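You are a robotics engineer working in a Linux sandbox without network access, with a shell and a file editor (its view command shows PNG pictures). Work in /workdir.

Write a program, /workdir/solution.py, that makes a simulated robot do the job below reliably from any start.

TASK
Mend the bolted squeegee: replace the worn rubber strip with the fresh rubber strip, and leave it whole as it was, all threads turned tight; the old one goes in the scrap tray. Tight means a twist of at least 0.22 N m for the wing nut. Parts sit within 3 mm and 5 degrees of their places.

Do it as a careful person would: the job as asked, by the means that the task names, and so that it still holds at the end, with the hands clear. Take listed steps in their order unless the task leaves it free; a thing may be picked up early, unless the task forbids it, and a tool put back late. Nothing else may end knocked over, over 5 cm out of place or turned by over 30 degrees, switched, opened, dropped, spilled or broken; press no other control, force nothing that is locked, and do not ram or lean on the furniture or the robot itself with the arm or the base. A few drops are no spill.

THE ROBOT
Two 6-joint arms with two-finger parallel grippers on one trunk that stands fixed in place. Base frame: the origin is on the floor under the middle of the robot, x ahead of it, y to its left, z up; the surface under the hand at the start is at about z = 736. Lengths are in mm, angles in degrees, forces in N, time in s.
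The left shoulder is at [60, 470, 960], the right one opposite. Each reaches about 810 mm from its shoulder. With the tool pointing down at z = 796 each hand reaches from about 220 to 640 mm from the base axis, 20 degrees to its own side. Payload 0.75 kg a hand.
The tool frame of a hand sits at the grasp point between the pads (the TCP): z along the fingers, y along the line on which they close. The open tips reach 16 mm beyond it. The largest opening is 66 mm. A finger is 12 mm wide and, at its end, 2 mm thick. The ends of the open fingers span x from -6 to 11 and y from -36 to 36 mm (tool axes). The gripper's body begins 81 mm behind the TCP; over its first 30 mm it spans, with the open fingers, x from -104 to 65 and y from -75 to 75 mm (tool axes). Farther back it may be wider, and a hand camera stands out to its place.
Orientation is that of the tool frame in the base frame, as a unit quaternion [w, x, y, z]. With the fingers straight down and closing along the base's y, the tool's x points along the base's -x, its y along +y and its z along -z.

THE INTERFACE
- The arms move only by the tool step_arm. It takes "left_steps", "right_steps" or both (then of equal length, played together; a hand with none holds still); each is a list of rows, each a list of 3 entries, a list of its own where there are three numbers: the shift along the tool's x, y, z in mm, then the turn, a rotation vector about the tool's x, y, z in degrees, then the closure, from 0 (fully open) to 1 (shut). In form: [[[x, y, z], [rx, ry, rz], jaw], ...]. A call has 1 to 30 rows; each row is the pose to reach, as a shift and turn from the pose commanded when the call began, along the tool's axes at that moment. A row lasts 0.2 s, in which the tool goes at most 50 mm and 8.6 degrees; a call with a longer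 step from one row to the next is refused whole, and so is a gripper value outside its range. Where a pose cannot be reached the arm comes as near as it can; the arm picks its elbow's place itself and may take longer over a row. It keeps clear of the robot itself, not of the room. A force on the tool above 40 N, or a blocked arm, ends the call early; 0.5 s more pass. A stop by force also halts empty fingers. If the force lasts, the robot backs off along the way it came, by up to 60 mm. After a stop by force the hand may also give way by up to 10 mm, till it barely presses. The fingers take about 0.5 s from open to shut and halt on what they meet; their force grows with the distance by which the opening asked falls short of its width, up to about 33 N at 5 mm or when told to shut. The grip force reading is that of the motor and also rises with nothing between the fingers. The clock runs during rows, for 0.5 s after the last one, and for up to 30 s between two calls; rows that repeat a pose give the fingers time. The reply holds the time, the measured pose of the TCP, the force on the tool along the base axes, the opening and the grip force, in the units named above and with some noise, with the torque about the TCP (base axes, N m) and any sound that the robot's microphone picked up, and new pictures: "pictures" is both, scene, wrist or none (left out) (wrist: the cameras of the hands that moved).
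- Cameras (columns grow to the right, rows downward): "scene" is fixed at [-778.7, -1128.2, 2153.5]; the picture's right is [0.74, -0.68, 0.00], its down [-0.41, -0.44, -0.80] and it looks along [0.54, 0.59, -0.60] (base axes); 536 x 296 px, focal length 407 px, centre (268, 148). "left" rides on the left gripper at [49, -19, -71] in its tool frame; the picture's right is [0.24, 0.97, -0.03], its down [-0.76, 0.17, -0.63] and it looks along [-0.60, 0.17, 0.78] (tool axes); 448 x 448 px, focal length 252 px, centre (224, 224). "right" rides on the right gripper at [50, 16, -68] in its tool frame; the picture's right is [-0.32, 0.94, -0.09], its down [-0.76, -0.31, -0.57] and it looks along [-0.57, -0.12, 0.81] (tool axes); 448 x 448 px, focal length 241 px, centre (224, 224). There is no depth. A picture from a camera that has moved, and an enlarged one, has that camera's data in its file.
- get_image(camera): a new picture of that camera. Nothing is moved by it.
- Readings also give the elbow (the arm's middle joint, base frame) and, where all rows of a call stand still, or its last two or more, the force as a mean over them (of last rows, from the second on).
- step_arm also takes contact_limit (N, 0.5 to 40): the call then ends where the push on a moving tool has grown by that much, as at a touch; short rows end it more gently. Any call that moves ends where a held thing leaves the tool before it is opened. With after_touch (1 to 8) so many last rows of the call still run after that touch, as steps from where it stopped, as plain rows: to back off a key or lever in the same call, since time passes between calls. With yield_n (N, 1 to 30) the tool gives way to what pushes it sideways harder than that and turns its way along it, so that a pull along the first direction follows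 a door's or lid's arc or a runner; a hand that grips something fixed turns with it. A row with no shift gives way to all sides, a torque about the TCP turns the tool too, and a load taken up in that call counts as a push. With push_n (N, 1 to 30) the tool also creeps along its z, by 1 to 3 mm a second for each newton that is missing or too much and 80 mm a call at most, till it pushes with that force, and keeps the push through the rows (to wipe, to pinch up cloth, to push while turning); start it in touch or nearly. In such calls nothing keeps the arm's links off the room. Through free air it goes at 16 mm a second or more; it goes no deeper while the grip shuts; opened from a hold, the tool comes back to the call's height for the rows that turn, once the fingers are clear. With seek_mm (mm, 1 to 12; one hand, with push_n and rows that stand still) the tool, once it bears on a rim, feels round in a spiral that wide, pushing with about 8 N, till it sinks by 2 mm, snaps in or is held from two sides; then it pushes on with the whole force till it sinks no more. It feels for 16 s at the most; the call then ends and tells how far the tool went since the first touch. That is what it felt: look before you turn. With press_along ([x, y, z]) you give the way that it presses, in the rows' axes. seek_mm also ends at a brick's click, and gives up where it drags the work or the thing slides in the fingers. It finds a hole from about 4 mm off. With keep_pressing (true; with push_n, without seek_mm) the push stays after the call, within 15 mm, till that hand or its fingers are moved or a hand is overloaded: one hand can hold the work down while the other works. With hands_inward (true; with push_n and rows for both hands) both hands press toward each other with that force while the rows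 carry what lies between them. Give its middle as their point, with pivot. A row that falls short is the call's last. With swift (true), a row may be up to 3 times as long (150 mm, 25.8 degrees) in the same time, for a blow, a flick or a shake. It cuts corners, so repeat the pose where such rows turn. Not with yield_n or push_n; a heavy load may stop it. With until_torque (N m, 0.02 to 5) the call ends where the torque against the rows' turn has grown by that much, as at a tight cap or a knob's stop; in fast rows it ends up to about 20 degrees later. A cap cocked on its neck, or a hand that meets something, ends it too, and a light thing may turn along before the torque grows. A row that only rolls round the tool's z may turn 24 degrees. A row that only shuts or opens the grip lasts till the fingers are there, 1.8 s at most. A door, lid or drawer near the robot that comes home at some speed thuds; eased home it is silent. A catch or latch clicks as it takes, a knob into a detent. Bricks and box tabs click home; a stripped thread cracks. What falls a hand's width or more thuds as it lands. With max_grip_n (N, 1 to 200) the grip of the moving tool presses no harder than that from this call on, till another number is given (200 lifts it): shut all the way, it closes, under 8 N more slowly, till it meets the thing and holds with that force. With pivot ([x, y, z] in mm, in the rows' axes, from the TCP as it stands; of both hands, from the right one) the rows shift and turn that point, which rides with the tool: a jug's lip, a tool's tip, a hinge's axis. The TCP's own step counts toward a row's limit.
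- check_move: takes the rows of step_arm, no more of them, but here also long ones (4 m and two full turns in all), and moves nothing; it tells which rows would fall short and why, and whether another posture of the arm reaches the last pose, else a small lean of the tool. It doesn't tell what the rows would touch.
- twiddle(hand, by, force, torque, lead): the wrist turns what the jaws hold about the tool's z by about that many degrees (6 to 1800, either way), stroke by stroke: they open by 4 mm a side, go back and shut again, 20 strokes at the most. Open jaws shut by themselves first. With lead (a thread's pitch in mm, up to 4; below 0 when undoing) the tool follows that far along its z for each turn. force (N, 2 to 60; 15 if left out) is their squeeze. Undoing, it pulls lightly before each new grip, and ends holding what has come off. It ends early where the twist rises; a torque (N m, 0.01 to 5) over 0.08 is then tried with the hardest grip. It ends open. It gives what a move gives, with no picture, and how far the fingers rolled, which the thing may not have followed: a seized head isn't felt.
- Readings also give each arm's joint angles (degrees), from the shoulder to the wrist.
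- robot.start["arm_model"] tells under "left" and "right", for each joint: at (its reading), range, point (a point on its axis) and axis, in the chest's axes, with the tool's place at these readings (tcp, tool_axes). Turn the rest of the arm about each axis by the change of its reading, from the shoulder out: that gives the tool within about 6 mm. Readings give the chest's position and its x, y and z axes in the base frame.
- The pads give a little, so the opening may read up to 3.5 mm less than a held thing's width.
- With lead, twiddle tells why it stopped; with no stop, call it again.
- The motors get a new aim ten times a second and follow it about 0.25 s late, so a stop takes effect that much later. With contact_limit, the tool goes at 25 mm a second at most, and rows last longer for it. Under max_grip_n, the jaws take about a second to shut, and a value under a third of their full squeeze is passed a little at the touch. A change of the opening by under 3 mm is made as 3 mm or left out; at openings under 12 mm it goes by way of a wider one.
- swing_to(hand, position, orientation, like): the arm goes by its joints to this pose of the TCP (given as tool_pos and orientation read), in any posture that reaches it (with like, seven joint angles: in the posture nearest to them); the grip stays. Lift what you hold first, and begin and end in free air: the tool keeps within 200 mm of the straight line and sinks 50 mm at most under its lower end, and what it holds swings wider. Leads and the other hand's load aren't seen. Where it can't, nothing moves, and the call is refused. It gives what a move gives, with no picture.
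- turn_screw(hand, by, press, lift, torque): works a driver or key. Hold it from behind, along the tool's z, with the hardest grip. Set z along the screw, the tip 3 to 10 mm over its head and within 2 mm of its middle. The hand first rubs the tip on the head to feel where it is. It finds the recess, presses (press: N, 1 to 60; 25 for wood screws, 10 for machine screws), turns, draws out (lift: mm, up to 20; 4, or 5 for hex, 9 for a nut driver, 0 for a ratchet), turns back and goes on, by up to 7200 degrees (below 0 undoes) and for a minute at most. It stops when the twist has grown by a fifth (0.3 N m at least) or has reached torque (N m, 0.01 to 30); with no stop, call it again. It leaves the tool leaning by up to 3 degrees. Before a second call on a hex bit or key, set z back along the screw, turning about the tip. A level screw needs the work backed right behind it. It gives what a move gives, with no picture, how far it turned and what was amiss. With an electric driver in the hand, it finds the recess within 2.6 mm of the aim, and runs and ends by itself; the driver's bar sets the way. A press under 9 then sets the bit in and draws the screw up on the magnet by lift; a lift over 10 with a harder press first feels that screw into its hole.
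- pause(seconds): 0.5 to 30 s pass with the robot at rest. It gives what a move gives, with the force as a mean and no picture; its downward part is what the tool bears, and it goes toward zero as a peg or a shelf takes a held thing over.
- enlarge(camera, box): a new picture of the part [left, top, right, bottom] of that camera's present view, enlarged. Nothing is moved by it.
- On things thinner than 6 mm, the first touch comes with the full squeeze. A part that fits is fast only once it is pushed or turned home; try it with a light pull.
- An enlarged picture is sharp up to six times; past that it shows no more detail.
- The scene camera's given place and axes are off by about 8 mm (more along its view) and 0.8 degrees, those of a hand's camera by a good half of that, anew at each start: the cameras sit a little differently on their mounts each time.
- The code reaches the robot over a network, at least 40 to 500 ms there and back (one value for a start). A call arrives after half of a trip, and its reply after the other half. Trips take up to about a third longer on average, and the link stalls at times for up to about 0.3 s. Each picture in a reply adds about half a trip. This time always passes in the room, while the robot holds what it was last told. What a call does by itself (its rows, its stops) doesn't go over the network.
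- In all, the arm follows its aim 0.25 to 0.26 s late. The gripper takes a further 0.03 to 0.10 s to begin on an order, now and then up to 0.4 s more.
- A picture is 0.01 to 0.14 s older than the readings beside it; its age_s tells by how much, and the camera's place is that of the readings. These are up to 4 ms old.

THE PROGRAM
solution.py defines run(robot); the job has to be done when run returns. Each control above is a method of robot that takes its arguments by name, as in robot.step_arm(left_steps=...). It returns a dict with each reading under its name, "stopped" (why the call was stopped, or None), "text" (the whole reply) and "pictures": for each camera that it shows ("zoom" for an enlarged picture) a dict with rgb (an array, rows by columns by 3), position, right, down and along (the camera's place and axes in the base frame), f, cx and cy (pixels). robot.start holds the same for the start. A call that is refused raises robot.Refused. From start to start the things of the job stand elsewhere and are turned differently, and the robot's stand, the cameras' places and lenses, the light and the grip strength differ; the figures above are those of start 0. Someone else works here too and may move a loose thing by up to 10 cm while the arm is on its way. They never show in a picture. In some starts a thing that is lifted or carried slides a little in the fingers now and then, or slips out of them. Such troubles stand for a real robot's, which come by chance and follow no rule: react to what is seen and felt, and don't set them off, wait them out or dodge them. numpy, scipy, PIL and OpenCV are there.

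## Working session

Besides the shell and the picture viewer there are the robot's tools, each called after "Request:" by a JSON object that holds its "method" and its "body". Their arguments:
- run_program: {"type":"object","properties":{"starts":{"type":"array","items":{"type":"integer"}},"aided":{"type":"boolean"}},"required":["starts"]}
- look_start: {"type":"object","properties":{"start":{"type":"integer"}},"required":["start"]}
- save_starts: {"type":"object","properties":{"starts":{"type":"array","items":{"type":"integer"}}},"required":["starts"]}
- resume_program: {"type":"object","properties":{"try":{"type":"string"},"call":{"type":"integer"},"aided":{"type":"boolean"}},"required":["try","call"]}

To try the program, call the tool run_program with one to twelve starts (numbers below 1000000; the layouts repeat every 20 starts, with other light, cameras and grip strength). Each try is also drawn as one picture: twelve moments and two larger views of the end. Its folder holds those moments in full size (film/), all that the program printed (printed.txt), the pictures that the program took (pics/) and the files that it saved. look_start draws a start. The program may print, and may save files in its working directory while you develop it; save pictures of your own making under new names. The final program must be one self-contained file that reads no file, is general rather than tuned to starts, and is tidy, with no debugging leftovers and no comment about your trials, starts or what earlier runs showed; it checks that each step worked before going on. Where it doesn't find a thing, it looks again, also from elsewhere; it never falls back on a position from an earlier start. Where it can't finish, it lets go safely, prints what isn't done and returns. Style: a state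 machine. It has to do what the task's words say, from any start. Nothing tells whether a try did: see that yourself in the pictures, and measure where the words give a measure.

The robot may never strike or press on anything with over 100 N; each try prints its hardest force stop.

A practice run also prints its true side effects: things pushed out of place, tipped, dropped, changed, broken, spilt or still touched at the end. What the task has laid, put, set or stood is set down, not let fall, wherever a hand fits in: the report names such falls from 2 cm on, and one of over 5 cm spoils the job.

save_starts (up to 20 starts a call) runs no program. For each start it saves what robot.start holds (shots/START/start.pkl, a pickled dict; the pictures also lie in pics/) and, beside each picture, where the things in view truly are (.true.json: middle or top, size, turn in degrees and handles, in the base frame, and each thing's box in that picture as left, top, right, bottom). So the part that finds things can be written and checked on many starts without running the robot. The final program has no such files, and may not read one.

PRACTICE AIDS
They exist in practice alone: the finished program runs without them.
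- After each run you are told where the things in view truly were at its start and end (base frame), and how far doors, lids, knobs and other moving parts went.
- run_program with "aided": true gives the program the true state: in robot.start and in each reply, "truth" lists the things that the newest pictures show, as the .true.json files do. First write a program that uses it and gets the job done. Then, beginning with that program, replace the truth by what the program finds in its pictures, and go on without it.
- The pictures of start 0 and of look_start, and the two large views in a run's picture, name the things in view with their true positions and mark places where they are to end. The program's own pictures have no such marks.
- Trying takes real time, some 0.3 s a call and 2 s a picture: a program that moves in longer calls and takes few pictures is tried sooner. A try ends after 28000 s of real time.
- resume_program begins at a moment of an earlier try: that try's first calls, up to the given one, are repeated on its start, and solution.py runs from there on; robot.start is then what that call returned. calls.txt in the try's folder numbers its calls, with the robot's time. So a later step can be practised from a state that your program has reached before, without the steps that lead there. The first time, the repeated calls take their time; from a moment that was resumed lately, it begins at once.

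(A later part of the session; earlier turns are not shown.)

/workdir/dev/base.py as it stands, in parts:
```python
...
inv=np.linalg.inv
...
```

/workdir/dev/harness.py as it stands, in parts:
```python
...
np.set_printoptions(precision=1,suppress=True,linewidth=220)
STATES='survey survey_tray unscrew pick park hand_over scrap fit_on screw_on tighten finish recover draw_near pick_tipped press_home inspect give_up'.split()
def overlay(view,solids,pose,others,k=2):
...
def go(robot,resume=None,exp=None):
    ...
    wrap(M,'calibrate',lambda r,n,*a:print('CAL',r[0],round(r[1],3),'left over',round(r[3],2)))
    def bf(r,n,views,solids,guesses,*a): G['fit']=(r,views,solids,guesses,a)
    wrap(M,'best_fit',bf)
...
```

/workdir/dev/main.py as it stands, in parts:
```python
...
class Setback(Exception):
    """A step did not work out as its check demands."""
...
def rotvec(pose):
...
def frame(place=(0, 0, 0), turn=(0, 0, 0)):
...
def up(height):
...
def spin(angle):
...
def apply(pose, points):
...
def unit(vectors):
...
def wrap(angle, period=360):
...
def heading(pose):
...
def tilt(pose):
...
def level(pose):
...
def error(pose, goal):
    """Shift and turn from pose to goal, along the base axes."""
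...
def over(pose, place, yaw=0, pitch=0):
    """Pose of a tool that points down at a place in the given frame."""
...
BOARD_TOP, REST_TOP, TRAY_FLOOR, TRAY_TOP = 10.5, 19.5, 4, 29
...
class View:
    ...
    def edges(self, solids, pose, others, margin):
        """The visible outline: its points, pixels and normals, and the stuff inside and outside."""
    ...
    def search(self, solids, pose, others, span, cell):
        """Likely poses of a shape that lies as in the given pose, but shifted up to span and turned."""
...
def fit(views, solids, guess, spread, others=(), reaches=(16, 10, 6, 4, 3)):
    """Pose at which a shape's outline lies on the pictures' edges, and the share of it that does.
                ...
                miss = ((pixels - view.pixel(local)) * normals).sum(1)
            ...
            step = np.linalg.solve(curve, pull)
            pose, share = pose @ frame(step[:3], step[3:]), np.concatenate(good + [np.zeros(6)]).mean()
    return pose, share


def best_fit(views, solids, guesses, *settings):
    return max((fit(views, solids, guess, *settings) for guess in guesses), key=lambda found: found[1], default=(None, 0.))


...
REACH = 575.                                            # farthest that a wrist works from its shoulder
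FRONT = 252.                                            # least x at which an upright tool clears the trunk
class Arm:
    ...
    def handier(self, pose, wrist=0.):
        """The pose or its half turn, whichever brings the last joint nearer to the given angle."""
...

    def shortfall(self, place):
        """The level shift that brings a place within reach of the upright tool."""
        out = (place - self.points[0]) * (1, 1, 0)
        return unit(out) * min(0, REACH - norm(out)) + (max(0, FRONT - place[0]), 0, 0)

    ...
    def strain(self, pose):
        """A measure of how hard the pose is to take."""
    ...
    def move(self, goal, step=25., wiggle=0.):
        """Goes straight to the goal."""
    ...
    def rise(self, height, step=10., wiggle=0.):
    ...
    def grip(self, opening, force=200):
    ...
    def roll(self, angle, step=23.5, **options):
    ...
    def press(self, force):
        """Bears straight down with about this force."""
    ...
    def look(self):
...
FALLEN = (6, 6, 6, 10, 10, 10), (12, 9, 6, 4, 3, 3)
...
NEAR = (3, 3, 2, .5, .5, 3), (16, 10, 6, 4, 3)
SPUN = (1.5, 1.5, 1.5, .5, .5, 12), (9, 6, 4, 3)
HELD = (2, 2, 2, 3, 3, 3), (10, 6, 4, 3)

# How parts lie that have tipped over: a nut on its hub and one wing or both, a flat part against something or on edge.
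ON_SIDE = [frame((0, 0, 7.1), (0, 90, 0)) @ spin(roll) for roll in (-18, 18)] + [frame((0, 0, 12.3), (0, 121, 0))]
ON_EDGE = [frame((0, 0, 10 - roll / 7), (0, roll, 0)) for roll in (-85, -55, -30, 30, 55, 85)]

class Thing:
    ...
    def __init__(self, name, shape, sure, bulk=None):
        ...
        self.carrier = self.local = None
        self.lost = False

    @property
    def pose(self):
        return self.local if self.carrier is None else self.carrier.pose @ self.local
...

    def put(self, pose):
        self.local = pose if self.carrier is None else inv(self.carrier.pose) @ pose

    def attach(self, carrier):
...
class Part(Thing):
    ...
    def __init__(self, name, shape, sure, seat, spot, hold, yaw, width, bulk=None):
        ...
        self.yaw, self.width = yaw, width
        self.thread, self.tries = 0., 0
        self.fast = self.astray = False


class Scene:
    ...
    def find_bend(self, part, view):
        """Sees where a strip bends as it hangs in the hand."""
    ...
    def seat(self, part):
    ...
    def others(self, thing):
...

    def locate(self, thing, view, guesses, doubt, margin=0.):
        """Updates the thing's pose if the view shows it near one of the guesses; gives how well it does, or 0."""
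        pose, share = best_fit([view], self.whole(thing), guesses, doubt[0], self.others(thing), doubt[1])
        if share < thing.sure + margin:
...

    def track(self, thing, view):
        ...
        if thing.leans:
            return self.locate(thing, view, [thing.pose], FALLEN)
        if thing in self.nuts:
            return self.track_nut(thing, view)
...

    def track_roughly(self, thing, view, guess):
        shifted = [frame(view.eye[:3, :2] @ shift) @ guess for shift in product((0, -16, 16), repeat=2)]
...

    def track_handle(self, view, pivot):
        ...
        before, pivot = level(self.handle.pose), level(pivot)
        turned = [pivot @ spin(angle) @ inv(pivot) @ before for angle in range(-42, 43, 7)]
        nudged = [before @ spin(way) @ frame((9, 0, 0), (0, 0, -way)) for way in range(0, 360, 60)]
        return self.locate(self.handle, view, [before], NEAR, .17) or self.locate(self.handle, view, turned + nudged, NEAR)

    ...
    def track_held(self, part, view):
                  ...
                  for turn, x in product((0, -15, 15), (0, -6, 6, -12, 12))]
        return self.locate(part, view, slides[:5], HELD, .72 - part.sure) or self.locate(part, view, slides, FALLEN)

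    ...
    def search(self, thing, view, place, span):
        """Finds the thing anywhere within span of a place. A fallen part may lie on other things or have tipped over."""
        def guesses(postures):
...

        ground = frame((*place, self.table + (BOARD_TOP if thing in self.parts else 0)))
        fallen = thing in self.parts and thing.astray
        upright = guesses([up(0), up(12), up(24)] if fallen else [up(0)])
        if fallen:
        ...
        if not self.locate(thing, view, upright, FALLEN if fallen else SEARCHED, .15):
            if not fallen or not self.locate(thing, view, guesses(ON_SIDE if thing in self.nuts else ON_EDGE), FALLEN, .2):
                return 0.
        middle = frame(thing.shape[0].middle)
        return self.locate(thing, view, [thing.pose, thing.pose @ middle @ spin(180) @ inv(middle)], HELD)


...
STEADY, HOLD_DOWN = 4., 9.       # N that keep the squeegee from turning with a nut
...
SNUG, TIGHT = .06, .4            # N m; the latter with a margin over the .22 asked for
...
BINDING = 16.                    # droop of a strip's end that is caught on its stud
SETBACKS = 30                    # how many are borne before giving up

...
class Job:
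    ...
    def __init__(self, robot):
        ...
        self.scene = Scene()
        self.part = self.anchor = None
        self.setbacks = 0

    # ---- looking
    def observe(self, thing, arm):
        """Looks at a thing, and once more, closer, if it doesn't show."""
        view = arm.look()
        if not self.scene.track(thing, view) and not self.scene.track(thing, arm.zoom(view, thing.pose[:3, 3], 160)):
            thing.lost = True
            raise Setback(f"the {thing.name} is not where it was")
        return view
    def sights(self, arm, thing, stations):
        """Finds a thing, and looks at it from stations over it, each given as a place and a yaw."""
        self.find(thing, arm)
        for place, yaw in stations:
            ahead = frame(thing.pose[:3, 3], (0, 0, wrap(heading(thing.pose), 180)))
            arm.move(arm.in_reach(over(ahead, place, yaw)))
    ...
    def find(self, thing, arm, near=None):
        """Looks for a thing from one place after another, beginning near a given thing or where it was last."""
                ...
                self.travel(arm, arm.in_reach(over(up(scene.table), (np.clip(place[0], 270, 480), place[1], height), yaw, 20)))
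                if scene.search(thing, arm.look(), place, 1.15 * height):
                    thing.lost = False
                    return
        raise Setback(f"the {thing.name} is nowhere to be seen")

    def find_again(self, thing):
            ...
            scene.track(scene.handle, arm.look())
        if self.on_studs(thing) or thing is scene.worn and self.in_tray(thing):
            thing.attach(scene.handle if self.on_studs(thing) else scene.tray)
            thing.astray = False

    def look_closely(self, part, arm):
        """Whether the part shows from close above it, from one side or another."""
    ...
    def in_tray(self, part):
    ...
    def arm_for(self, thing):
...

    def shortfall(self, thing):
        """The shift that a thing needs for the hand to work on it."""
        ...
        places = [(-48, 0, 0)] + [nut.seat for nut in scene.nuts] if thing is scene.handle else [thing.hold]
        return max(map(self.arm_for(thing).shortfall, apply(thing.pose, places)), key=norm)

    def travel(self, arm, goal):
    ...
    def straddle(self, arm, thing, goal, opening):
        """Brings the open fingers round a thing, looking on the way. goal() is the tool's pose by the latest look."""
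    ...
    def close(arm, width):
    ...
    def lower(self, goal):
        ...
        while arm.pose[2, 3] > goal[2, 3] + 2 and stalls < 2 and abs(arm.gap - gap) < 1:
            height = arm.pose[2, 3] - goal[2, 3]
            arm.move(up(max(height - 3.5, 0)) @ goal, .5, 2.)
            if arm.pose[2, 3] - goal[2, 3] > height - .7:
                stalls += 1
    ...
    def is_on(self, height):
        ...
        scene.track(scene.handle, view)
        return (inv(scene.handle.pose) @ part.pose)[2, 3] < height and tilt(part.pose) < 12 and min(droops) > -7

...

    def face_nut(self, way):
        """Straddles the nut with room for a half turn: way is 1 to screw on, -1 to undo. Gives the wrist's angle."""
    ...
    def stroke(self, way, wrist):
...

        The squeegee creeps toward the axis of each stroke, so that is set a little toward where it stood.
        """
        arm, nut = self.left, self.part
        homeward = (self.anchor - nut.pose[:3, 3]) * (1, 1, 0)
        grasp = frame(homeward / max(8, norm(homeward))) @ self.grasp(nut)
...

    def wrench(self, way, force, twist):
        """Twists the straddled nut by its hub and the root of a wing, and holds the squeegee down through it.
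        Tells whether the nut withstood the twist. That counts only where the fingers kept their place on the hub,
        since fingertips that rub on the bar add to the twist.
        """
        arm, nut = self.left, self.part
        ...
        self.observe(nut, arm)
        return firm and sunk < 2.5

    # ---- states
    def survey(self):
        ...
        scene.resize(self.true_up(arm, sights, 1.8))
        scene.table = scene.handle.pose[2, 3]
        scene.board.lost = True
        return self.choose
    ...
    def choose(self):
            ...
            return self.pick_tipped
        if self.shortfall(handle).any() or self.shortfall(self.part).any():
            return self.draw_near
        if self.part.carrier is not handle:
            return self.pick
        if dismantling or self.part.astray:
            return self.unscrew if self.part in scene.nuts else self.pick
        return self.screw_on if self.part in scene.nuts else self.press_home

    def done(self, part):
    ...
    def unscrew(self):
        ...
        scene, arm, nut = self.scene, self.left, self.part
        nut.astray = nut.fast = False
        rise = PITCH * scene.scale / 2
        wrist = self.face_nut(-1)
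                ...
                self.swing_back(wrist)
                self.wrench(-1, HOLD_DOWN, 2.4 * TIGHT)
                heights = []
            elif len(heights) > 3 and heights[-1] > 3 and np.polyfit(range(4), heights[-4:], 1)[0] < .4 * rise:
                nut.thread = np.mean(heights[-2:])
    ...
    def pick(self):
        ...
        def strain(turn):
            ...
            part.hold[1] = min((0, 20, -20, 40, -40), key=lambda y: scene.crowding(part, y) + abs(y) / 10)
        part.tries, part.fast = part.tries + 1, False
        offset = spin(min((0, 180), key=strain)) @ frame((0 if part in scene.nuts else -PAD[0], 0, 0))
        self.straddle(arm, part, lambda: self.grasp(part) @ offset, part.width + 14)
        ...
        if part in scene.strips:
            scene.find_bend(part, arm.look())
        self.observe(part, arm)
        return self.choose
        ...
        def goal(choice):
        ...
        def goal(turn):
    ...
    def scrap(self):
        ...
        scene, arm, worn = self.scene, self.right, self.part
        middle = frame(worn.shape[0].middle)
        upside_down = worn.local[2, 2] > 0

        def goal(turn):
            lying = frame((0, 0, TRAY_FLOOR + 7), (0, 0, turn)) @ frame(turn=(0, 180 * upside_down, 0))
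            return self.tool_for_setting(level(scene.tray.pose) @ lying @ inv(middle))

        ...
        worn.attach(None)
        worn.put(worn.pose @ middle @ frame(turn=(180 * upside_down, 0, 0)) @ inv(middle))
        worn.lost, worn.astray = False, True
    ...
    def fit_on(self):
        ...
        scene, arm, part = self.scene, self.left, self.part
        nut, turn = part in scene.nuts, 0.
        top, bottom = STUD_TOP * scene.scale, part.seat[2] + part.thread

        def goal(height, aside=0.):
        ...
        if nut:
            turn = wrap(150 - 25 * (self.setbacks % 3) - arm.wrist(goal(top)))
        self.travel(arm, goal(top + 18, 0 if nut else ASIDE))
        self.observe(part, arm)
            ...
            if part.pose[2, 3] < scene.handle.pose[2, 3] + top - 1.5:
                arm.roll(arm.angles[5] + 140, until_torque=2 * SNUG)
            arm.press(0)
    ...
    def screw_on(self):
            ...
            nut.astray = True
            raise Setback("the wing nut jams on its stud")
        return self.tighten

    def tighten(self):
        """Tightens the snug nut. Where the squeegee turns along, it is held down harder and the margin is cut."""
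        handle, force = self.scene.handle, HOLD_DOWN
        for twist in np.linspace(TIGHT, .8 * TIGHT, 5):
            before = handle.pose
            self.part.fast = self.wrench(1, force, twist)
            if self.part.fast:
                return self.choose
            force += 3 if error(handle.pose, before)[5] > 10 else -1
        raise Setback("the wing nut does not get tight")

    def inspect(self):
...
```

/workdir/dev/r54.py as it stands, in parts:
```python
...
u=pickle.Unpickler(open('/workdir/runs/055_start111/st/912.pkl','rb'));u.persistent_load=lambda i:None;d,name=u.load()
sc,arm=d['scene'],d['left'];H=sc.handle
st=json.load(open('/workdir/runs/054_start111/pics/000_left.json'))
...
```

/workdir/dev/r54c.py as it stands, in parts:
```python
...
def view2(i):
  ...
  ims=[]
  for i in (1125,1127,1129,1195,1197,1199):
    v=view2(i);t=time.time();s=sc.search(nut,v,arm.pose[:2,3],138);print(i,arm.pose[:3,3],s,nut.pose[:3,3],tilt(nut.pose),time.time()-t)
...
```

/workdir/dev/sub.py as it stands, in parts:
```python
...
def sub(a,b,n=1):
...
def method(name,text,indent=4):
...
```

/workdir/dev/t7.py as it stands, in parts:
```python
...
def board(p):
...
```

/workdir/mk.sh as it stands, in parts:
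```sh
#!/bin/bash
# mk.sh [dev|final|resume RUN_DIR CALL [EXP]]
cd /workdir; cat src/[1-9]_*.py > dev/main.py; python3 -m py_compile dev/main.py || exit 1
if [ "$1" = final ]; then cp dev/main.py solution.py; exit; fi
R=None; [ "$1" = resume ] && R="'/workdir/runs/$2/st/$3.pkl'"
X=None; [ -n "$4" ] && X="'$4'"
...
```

```bash
cd /workdir; cat > dev/p1.py <<'E'
from sub import *
method('best_fit','''
def best_fit(views, solids, guesses, *settings, favour=0.):
    """The best of the fits from several guesses. The others have to beat the first by the favour."""
    fits = [fit(views, solids, guess, *settings) for guess in guesses]
    return max(fits, key=lambda found: found[1] + favour * (found is fits[0]), default=(None, 0.))
''',0)
sub('''guesses, doubt, margin=0.):''','''guesses, doubt, margin=0., favour=0.):''')
sub('''self.others(thing), doubt[1])''','''self.others(thing), doubt[1], favour=favour)''')
sub('''for angle in range(-42, 43, 7)]''','''for angle in sorted(range(-42, 43, 7), key=abs)]''')
sub('''        return self.locate(self.handle, view, [before], NEAR, .17) or self.locate(self.handle, view, turned + nudged, NEAR)''',
'''        return self.locate(self.handle, view, [before], NEAR, .17) or \\
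            self.locate(self.handle, view, turned + nudged, NEAR, favour=.12)''')
sub('''        return self.locate(part, view, slides[:5], HELD, .72 - part.sure) or self.locate(part, view, slides, FALLEN)''',
'''        return self.locate(part, view, slides[:5], GRIPPED if part in self.nuts else HELD, .72 - part.sure, .06) or \\
            self.locate(part, view, slides, FALLEN, favour=.06)''')
sub('''HELD = (2, 2, 2, 3, 3, 3), (10, 6, 4, 3)
''','''HELD = (2, 2, 2, 3, 3, 3), (10, 6, 4, 3)
GRIPPED = (1, 1, .5, 2, 3, 3), (10, 6, 4, 3)
''')
sub('''        middle = frame(thing.shape[0].middle)
        return self.locate(''','''        return self.face(thing, view)

    def face(self, thing, view):
        """Sees which way round a thing is. On a strip only the holes show it, so it takes a close view to be sure."""
        middle = frame(thing.shape[0].middle)
        return self.locate(''')
sub('''a nut on its hub and one wing or both, a flat part against something or on edge.
ON_SIDE = [frame((0, 0, 7.1), (0, 90, 0)) @ spin(roll) for roll in (-18, 18)] + [frame((0, 0, 12.3), (0, 121, 0))]
''','''a nut on one wing or both or cocked on a stud, a flat part against something or on edge.
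ON_SIDE = [frame((0, 0, 7.1), (0, 90, 0)) @ spin(roll) for roll in (-18, 18)] + \\
    [frame((0, 0, height), (0, lean, 0)) for height, lean in ((12.3, 121), (18, 60), (26, 30))]
''')
# job
sub('''SETBACKS = 30 ''','''STRAY = 25., 15.                 # shift and turn at which the squeegee is put back
SETBACKS = 30 ''')
sub('''        self.part = self.anchor = None
        self.setbacks = 0
''','''        self.part = self.home = None
        self.setbacks, self.hold_down = 0, HOLD_DOWN
''')
sub('''        self.thread, self.tries = 0., 0
''','''        self.thread, self.twist, self.tries = 0., 0., 0
''')
sub('''                if scene.search(thing, arm.look(), place, 1.15 * height):
                    thing.lost = False
                    return
''','''                last = thing.local
                if scene.search(thing, arm.look(), place, 1.15 * height) and (not thing.astray or self.look_closely(thing, arm)):
                    thing.lost = False
                    return
                thing.local = last
''')
sub('''        self.find(thing, arm)
        self.look_closely(thing, arm)
''','''        self.find(thing, arm)
''')
sub('''        self.lost = False

    @property
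    def pose''','''        self.lost = self.astray = False

    @property
    def pose''')
sub('''self.fast = self.astray = False''','''self.fast = False''')
sub('''        fallen = thing in self.parts and thing.astray
''','''        fallen = thing.astray
''')
method('on_studs','''
    def on_studs(self, part, height):
        """Whether the part sits straight on its studs, no higher than this."""
        local = inv(self.scene.handle.pose) @ part.pose
        straight = tilt(local) < 8 if part in self.scene.nuts else tilt(local) < 12 and abs(wrap(heading(local), 180)) < 3
        return straight and norm(local[:2, 3] - part.seat[:2]) < 3.5 and local[2, 3] < height
''')
sub('''        if self.on_studs(thing) or thing is scene.worn and self.in_tray(thing):
            thing.attach(scene.handle if self.on_studs(thing) else scene.tray)
''','''        seated = self.on_studs(thing, thing.seat[2] + 9)
        if seated or thing is scene.worn and self.in_tray(thing):
            thing.attach(scene.handle if seated else scene.tray)
''')
sub('''(inv(scene.handle.pose) @ part.pose)[2, 3] < height and tilt(part.pose) < 12 and min(droops) > -7''','''self.on_studs(part, height) and min(droops) > -7''')
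sub('''    def shortfall(self, place):
        """The level shift that brings a place within reach of the upright tool."""''','''    def shortfall(self, place, margin):
        """The level shift that brings a place within reach of the upright tool, with a margin."""''')
sub('''min(0, REACH - norm(out)) + (max(0, FRONT - place[0]), 0, 0)''','''min(0, REACH - margin - norm(out)) + (max(0, FRONT + margin - place[0]), 0, 0)''')
sub('''    def shortfall(self, thing):''','''    def shortfall(self, thing, margin=0.):''')
sub('''        return max(map(self.arm_for(thing).shortfall, apply(thing.pose, places)), key=norm)
''','''        return max((self.arm_for(thing).shortfall(place, margin) for place in apply(thing.pose, places)), key=norm)

    def strayed(self):
        """Whether the squeegee is out of reach, or has crept or turned away from where it is worked on."""
        miss = error(self.scene.handle.pose, self.home)
        return self.shortfall(self.scene.handle).any() or norm(miss[:2]) > STRAY[0] or abs(miss[5]) > STRAY[1]
''')
method('face_nut','''
    def facing(self, place, way):
        """The tool's pose at a place, looking across the bar, with room for a half turn: way is 1 to screw on, -1 to undo."""
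        arm = self.left
        square = arm.handier(over(np.eye(4), place, heading(self.scene.handle.pose)), 90 * way)
        wrist = way * np.clip(way * arm.wrist(square) + (0, 35, -35)[self.setbacks % 3], 25, 150)
        return square @ spin(arm.wrist(square) - wrist)

    def face_nut(self, way):
        """Straddles the nut to turn it this way, and gives the wrist's angle."""
        arm, nut = self.left, self.part
        facing = self.facing(self.grasp(nut)[:3, 3], way)
        self.straddle(arm, nut, lambda: frame(self.grasp(nut)[:3, 3], rotvec(facing)), nut.width + 12)
        return arm.wrist(facing)
''')
sub('''so that is set a little toward where it stood.''','''so that is set a little toward its home.''')
sub('''(self.anchor - nut.pose[:3, 3])''','''(apply(self.home, nut.seat) - nut.pose[:3, 3])''')
sub('''        scene.table = scene.handle.pose[2, 3]
''','''        scene.face(scene.fresh, self.observe(scene.fresh, arm))
        scene.table = scene.handle.pose[2, 3]
''')
sub('''        scene.face(scene.fresh, self.observe(scene.fresh, arm))
        scene.table = scene.handle.pose[2, 3]
        scene.board.lost = True
''','''        scene.table, scene.board.lost = scene.handle.pose[2, 3], True
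        self.home = frame(self.shortfall(scene.handle, 20)) @ level(scene.handle.pose)
        scene.face(scene.fresh, self.observe(scene.fresh, arm))
''')
sub('''        if self.shortfall(handle).any() or self.shortfall(self.part).any():
            return self.draw_near
        if self.part.carrier is not handle:
            return self.pick
''','''        if self.strayed() and not (self.part.astray and self.part.carrier is None):
            return self.slide_home
        if self.part.carrier is not handle:
            return self.draw_near if self.shortfall(self.part).any() else self.pick
''')
sub('''        return self.screw_on if self.part in scene.nuts else self.press_home
''','''        if self.part in scene.nuts:
            return self.tighten if self.part.twist else self.screw_on
        return self.press_home
''')
method('draw_near','''
    def slide_home(self):
        """Takes the squeegee by an end of its grip and slides it to where it is worked on."""
        scene, arm, handle = self.scene, self.left, self.scene.handle
        grasps = [over(np.eye(4), np.multiply((60.2, 55 * end, 32), scene.scale), -90 * end, -15) for end in (1, -1)]
        grasp = min(grasps, key=lambda grasp: max(arm.strain(pose @ grasp) for pose in (level(handle.pose), self.home)))
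        width = 31.5 * scene.scale
        self.straddle(arm, handle, lambda: level(handle.pose) @ grasp, width + 15)
        self.close(arm, width)
        handle.lost = True
        arm.move(self.home @ grasp, 4)
        handle.put(level(arm.pose @ inv(grasp)))
        arm.grip(width + 12)
        arm.rise(40)
        handle.lost = False
        self.observe(handle, arm)
        if self.strayed():
            raise Setback("the squeegee has not come along")
        return self.choose

    def draw_near(self):
        """Slides a loose part, with the tool leaning toward it, till the upright tool reaches it."""
        part = self.part
        arm, shift = self.arm_for(part), self.shortfall(part)
        tips = frame(apply(part.pose, part.hold))
        lean = frame(turn=np.cross((0, 0, 1), unit(shift)) * min(1 + norm(shift) / 2, 25))
        grasp = inv(level(part.pose)) @ arm.handier(up(-3) @ tips @ lean @ inv(tips) @ self.grasp(part))
        self.straddle(arm, part, lambda: level(part.pose) @ grasp, part.width + 15)
        # A flat part would roll over in a grip that leans sideways, so it is pushed by one finger.
        sideways = part not in self.scene.nuts and abs(unit(shift) @ arm.pose[:3, 1]) > .55
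        arm.grip(part.width + 3 if sideways else 0)
        part.lost = True
        slide = frame(unit(shift) * min(norm(shift) + 6, 45))
        arm.move(slide @ arm.pose, 5)
        part.put(slide @ part.pose)
        arm.grip(part.width + 12)
        arm.rise(40)
        part.lost = False
        self.observe(part, arm)
        if norm(self.shortfall(part)) >= norm(shift):
            raise Setback(f"the {part.name} has come no nearer")
        return self.choose
''')
sub('''        nut.astray = nut.fast = False
''','''        nut.astray, nut.fast, nut.twist = False, False, 0.
''')
sub('''                self.wrench(-1, HOLD_DOWN, 2.4 * TIGHT)
                heights = []
            elif len''','''                self.wrench(-1, 2.4 * TIGHT)
                heights = []
                if self.strayed():
                    raise Setback("the squeegee turns along with the wing nut")
            elif len''')
sub('''            scene.find_bend(part, arm.look())
''','''            view = arm.look()
            scene.find_bend(part, view)
            scene.face(part, view)
''')
sub('''            turn = wrap(150 - 25 * (self.setbacks % 3) - arm.wrist(goal(top)))
''','''            turn = error(goal(top), self.facing(goal(top)[:3, 3], 1))[5]
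''')
sub('''arm.roll(arm.angles[5] + 140, until_torque=2 * SNUG)''','''arm.roll(175, until_torque=2 * SNUG)''')
sub('''            raise Setback("the wing nut jams on its stud")
        return self.tighten
''','''            raise Setback("the wing nut jams on its stud")
        nut.twist = TIGHT
        return self.choose
''')
method('tighten','''
    def tighten(self):
        """Tightens the snug nut. Where that fails, the margin is cut for the next time."""
        nut = self.part
        self.face_nut(1)
        nut.fast = self.wrench(1, nut.twist)
        if not nut.fast:
            nut.twist = max(.95 * nut.twist, .8 * TIGHT)
            raise Setback("the wing nut is not yet tight")
        return self.choose
''')
sub('''def wrench(self, way, force, twist):''','''def wrench(self, way, twist):''')
sub('''        since fingertips that rub on the bar add to the twist.
''','''        since fingertips that rub on the bar add to the twist. A squeegee that turns along is next held down harder.
''')
sub('''        height = arm.pose[2, 3]
        arm.press(force)
''','''        height, before = arm.pose[2, 3], self.scene.handle.pose
        arm.press(self.hold_down)
''')
sub('''        return firm and sunk < 2.5
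''','''        if sunk > 2.5:
            self.hold_down = max(self.hold_down - 2, STEADY)
        elif way * error(self.scene.handle.pose, before)[5] > 10:
            self.hold_down = min(self.hold_down + 3, 2 * HOLD_DOWN)
        return firm and sunk <= 2.5
''')
sub('''        part.tries, part.fast = part.tries + 1, False
''','''        part.tries += 1
''')
sub('''        nut.astray, nut.fast, nut.twist = False, False, 0.
''','''        nut.astray, nut.fast, nut.twist = False, False, 0.
''')
sub('''        nut, turn = part in scene.nuts, 0.
''','''        nut, turn = part in scene.nuts, 0.
        part.fast, part.twist = False, 0.
''')
E
cd dev && python3 p1.py && cd .. && sed -i "s/recover draw_near/recover slide_home draw_near/; s/def bf(r,n,views,solids,guesses,\*a):/def bf(r,n,views,solids,guesses,*a,**k):/" dev/harness.py && cat src/[1-9]_*.py > dev/main.py && cd dev && sed -i 's/^sc,arm=d/for t in d["scene"].things: t.__dict__.setdefault("astray",False)\nsc,arm=d/' r54.py && sed -i 's/(1125,1127,1129,1195,1197,1199)/(1119,1121,1123,1125,1127,1129)/' r54c.py && python3 r54c.py; grep -n "heading\b" /workdir/src/1_shapes.py | head -3; sed -n 1,30p /workdir/src/1_shapes.py
```

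```text
True [363.8 125.7 745.9] 13.716065298800205
1119 [349.  191.2 854.5] 0.0 [588.8 486.6 780.1] 0.3423883509980937 3.6659533977508545
1121 [348.6 190.2 853.9] 0.6923076923076923 [363.4 193.2 768.7] 126.63653832015582 3.6466596126556396
1123 [349.2 190.5 852. ] 0.0 [363.4 193.2 768.7] 126.63653832015582 3.5392906665802
1125 [348.5 190.  863.4] 0.0 [363.4 193.2 768.7] 126.63653832015582 3.577195644378662
1127 [349.3 190.6 865.4] 0.0 [363.4 193.2 768.7] 126.63653832015582 3.4753684997558594
1129 [349.3 310.7 863.7] 0.0 [363.4 193.2 768.7] 126.63653832015582 3.1110923290252686
62:def heading(pose):
71:    return frame(pose[:3, 3], (0, 0, heading(pose)))
"""Mend the bolted squeegee: swap the worn rubber strip for the fresh one.

The left hand undoes the wing nuts, lays them and the clamp bar on the parts
board, and passes the worn strip to the right hand, which lays it in the scrap
tray. The left hand then fits the fresh strip, the bar and the nuts.

Things are found by fitting their outlines to the hand cameras' pictures.
Lengths are in mm, angles in degrees; poses are 4 x 4 matrices.
"""
from contextlib import suppress
from itertools import product

import cv2
import numpy as np
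from numpy.linalg import inv, norm
from scipy.ndimage import gaussian_filter1d
from scipy.optimize import least_squares
from scipy.spatial import ConvexHull
from scipy.spatial.transform import Rotation


class Setback(Exception):
    """A step did not work out as its check demands."""


# ---------------------------------------------------------------- geometry

def rot(vector):
    return Rotation.from_rotvec(vector, degrees=True).as_matrix()
```

View /workdir/pics/m.png

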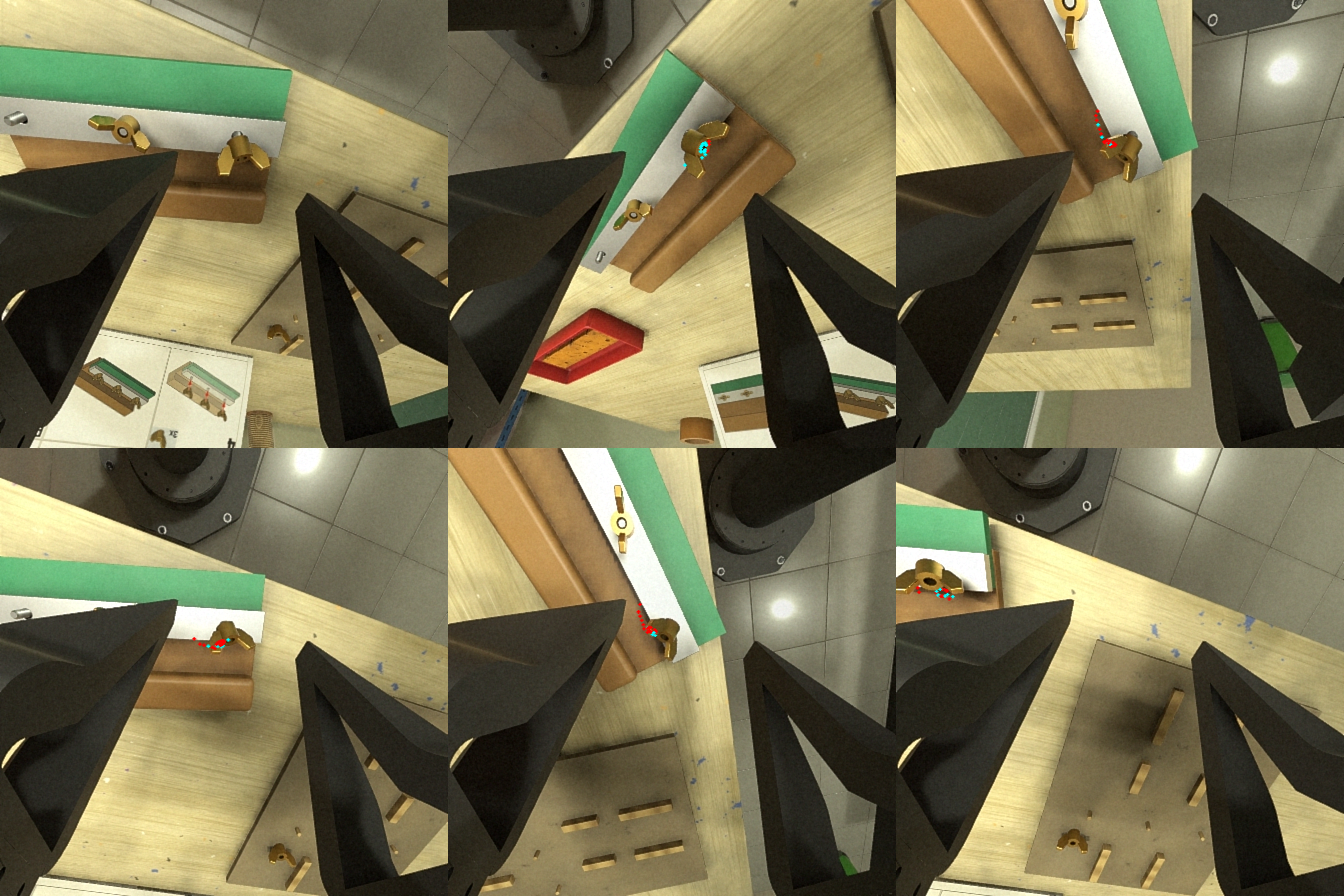

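```bash
cd /workdir/dev; cat > r54d.py <<'E'
from r54c import *
for i in (1119,1121,1123,1125,1127):
    v=view2(i);seat=level(H.pose)@frame(nut.seat)
    g=[seat@frame((1,0,9),(0,30,0))@spin(a) for a in (-20,0,20)]
    p,s=best_fit([v],nut.shape,g,FALLEN[0],sc.others(nut),FALLEN[1]);print(i,'true',round(s,2),(inv(seat)@p)[:3,3],round(tilt(p)),len(v.edges(nut.shape,p,sc.others(nut),3)[0]))
    ground=frame((*arm.pose[:2,3],sc.table+BOARD_TOP))
    for k,post in (('u24',up(24)),('c',ON_SIDE[-1])):
        G=v.search(nut.shape,ground@post,sc.others(nut),138,138/70)
        for x in G[:3]:
            p,s=fit([v],nut.shape,x,FALLEN[0],sc.others(nut),FALLEN[1]);print('   ',k,(inv(seat)@x)[:3,3],round(heading(inv(seat)@x)),'->',round(s,2),(inv(seat)@p)[:3,3],round(tilt(p)))
E
python3 r54d.py
```

```text
True [363.8 125.7 745.9] 13.716065298800205
1119 true 0.53 [1.3 2.1 9.6] 31 52
    u24 [3.6 2.2 6. ] -34 -> 0.26 [4.5 3.7 6.7] 8
    u24 [3.6 2.2 6. ] 146 -> 0.19 [2.8 1.3 5.9] 1
    u24 [3.6 2.2 6. ] -174 -> 0.42 [5.4 1.4 6.6] 1
    c [1.6 1.7 8. ] 6 -> 0.51 [2.5 1.8 7.2] 31
    c [0.3 5.5 8. ] -24 -> 0.36 [1.2 9.9 8.1] 28
    c [2.1 0.3 8. ] 36 -> 0.49 [1.9 1.3 7.6] 33
1121 true 0.75 [2.  2.4 8. ] 44 52
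    u24 [5.8 4.7 6. ] -174 -> 0.36 [6.8 5.7 6.9] 4
    u24 [5.8 4.7 6. ] 6 -> 0.33 [7.  5.3 6.7] 1
    u24 [5.8 4.7 6. ] -24 -> 0.2 [5.4 5.4 7. ] 4
    c [1.9 5.2 8. ] -4 -> 0.5 [2.2 3.4 7.4] 37
    c [6.6 1.5 8. ] 146 -> 0.39 [ 7.1  3.3 10.6] 37
    c [9.  2.4 8. ] 176 -> 0.29 [8.7 2.8 7.9] 32
1123 true 0.76 [1.5 0.4 6.9] 41 48
    u24 [3.5 1.5 6. ] 156 -> 0.35 [ 3.3 -0.3  6. ] 2
    u24 [3.5 1.5 6. ] -24 -> 0.3 [4.3 5.3 7.8] 1
    u24 [ 5.  -0.9  6. ] -174 -> 0.24 [ 7.7 -1.6  7. ] 3
    c [3.5 0.5 8. ] 6 -> 0.49 [2.3 1.2 6.4] 32
    c [0.8 6.7 8. ] -24 -> 0.42 [1.  8.1 8.5] 32
    c [ 4.5 -0.2  8. ] 136 -> 0.18 [5.5 1.  8.6] 29
1125 true 0.55 [2.  2.5 8.3] 29 45
    u24 [5.1 2.6 6. ] 176 -> 0.37 [5.9 3.9 6.8] 4
    u24 [5.1 2.6 6. ] -4 -> 0.3 [4.9 1.4 6.6] 2
    u24 [5.1 2.6 6. ] 56 -> 0.31 [5.2 1.5 6.1] 1
    c [3.2 1.6 8. ] 16 -> 0.51 [2.1 2.1 7.4] 33
    c [4.9 3.7 8. ] 146 -> 0.22 [6.4 2.1 8. ] 28
    c [7.8 6.5 8. ] 176 -> 0.21 [8.8 8.4 9.1] 32
1127 true 0.57 [1.8 1.6 8.3] 32 47
    u24 [5.6 1.1 6. ] 176 -> 0.32 [5.8 2.9 6.2] 3
    u24 [5.6 1.1 6. ] -4 -> 0.24 [5.6 0.7 5.6] 3
    u24 [3.7 1.6 6. ] 56 -> 0.2 [5.3 0.6 5.6] 0
    c [4.1 2.5 8. ] 6 -> 0.37 [2.9 2.4 8.3] 32
    c [ 8.6 -2.2  8. ] 156 -> 0.26 [ 9.1 -1.6  9.3] 28
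    c [ 8.  -1.7  8. ] 36 -> 0.31 [ 9.4 -2.7  7.8] 31
```

```bash
cd /workdir; cat > dev/p1.py <<'E'
from sub import *
sub('''            pose, share = pose @ frame(step[:3], step[3:]), np.concatenate(good + [np.zeros(6)]).mean()
''','''            pose, good = pose @ frame(step[:3], step[3:]), np.concatenate(good)
            share = good.sum() / max(len(good) + 6, 38)
''')
sub('''            return self.locate(thing, view, [thing.pose], FALLEN)
''','''            return self.track_leaning(thing, view)
''')
sub('''    def track_roughly(''','''    def track_leaning(self, thing, view, margin=0.):
        return self.locate(thing, view, [thing.turned((0, angle, 0)) for angle in (0, -12, 12)], FALLEN, margin, .03)

    def track_roughly(''')
sub('''    def put(self, pose):''','''    def turned(self, turn):
        """Its pose after a turn about its middle."""
        middle = self.shape[0].middle
        return self.pose @ frame(middle, turn) @ frame(-middle)

    def put(self, pose):''')
sub('''        middle = frame(thing.shape[0].middle)
        return self.locate(thing, view, [thing.pose, thing.pose @ middle @ spin(180) @ inv(middle)], HELD)''',
'''        return self.locate(thing, view, [thing.pose, thing.turned((0, 0, 180))], HELD)''')
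sub('''worn.put(worn.pose @ middle @ frame(turn=(180 * upside_down, 0, 0)) @ inv(middle))''','''worn.put(worn.turned((180 * upside_down, 0, 0)))''')
sub('''        middle = frame(worn.shape[0].middle)
''','')
sub('''@ lying @ inv(middle))''','''@ lying @ frame(-worn.shape[0].middle))''')
sub('''            if not fallen or not self.locate(thing, view, guesses(ON_SIDE if thing in self.nuts else ON_EDGE), FALLEN, .2):
''','''            tipped = fallen and self.locate(thing, view, guesses(ON_SIDE if thing in self.nuts else ON_EDGE), FALLEN)
            if not tipped or not self.track_leaning(thing, view, .2):
''')
sub('''((12.3, 121), (18, 60), (26, 30))''','''((12.3, 121), (20, 55), (26, 35))''')
E
cd dev && python3 p1.py && cd .. && cat src/[1-9]_*.py > dev/main.py && cd dev && python3 r54c.py; cd ..; ./mk.sh dev; echo 14 > dev/limit; python3 -m pyflakes dev/main.py
```

```text
True [363.8 125.7 745.9] 13.716065298800205
1119 [349.  191.2 854.5] 0.0 [350.8 192.4 774.7] 54.34316227265237 3.938063144683838
1121 [348.6 190.2 853.9] 0.0 [350.5 191.1 776.7] 53.07435187044819 3.863556385040283
1123 [349.2 190.5 852. ] 0.0 [349.3 193.9 773.9] 55.89582603216068 3.829251289367676
1125 [348.5 190.  863.4] 0.0 [349.6 192.3 775.8] 50.77731348131454 3.668565273284912
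1127 [349.3 190.6 865.4] 0.0 [348.8 192.2 774.2] 55.89774415759701 3.656024932861328
1129 [349.3 310.7 863.7] 0.7560975609756098 [348.5 189.4 775.3] 51.78944011159253 3.2879533767700195
python3.13: No module named pyflakes
```

```bash
cd /workdir; sed -i 's/self.track_leaning(thing, view, .2)/self.track_leaning(thing, view, .1)/; s/(20, 55), (26, 35)/(20, 60), (26, 38)/' src/4_scene.py; ./mk.sh dev; cd dev; sed -i 's/(1119,1121,1123,1125,1127,1129)/(1119,1121,1123,1125,1127,1129,1131,1133,1135,1137,1139,1141,1189,1191,1193)/' r54c.py; python3 r54c.py
```

```text
True [363.8 125.7 745.9] 13.716065298800205
1119 [349.  191.2 854.5] 0.6 [350.8 192.4 776.7] 39.088807638440315 3.753119468688965
1121 [348.6 190.2 853.9] 0.5925925925925926 [350.3 191.4 777.3] 51.83581907650542 3.530702590942383
1123 [349.2 190.5 852. ] 0.6981132075471698 [349.4 192.2 777.1] 44.25064830122175 3.4736580848693848
1125 [348.5 190.  863.4] 0.6538461538461539 [349.3 192.7 776.2] 49.3095250703528 3.462683916091919
1127 [349.3 190.6 865.4] 0.5555555555555556 [349.3 191.5 779.2] 42.85687285000005 3.3678507804870605
1129 [349.3 310.7 863.7] 0.7619047619047619 [348.6 190.7 775.9] 47.03607784453428 3.0281577110290527
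1131 [349.5 310.4 864.8] 0.0 [431.8 367.6 768.3] 122.55528484369886 3.24324893951416
1133 [269.8 190.4 863. ] 0.7111111111111111 [348.1 192.7 779.6] 51.246787928544926 3.7090954780578613
1135 [270.2 189.6 864.7] 0.0 [348.1 192.7 779.6] 51.246787928544926 2.83764910697937
1137 [432.8 190.6 863.8] 0.8723404255319149 [348.6 191.8 777.2] 46.85305874539826 3.577085494995117
1139 [432.8 189.8 865.7] 0.5918367346938775 [348.3 194.3 777.9] 35.320068163686265 3.6155686378479004
1141 [351.   71.1 864.4] 0.0 [348.3 194.3 777.9] 35.320068163686265 3.550922393798828
1189 [479.6 310.4 864.7] 0.0 [491.5 421.2 779.3] 40.878237271235776 3.634885787963867
1191 [312.6   3.5 863.2] 0.0 [491.5 421.2 779.3] 40.878237271235776 3.1558573246002197
1193 [349.1 -50.1 867.1] 0.0 [ 487.1 -114.1  762.2] 90.39408656102695 3.541189432144165
```

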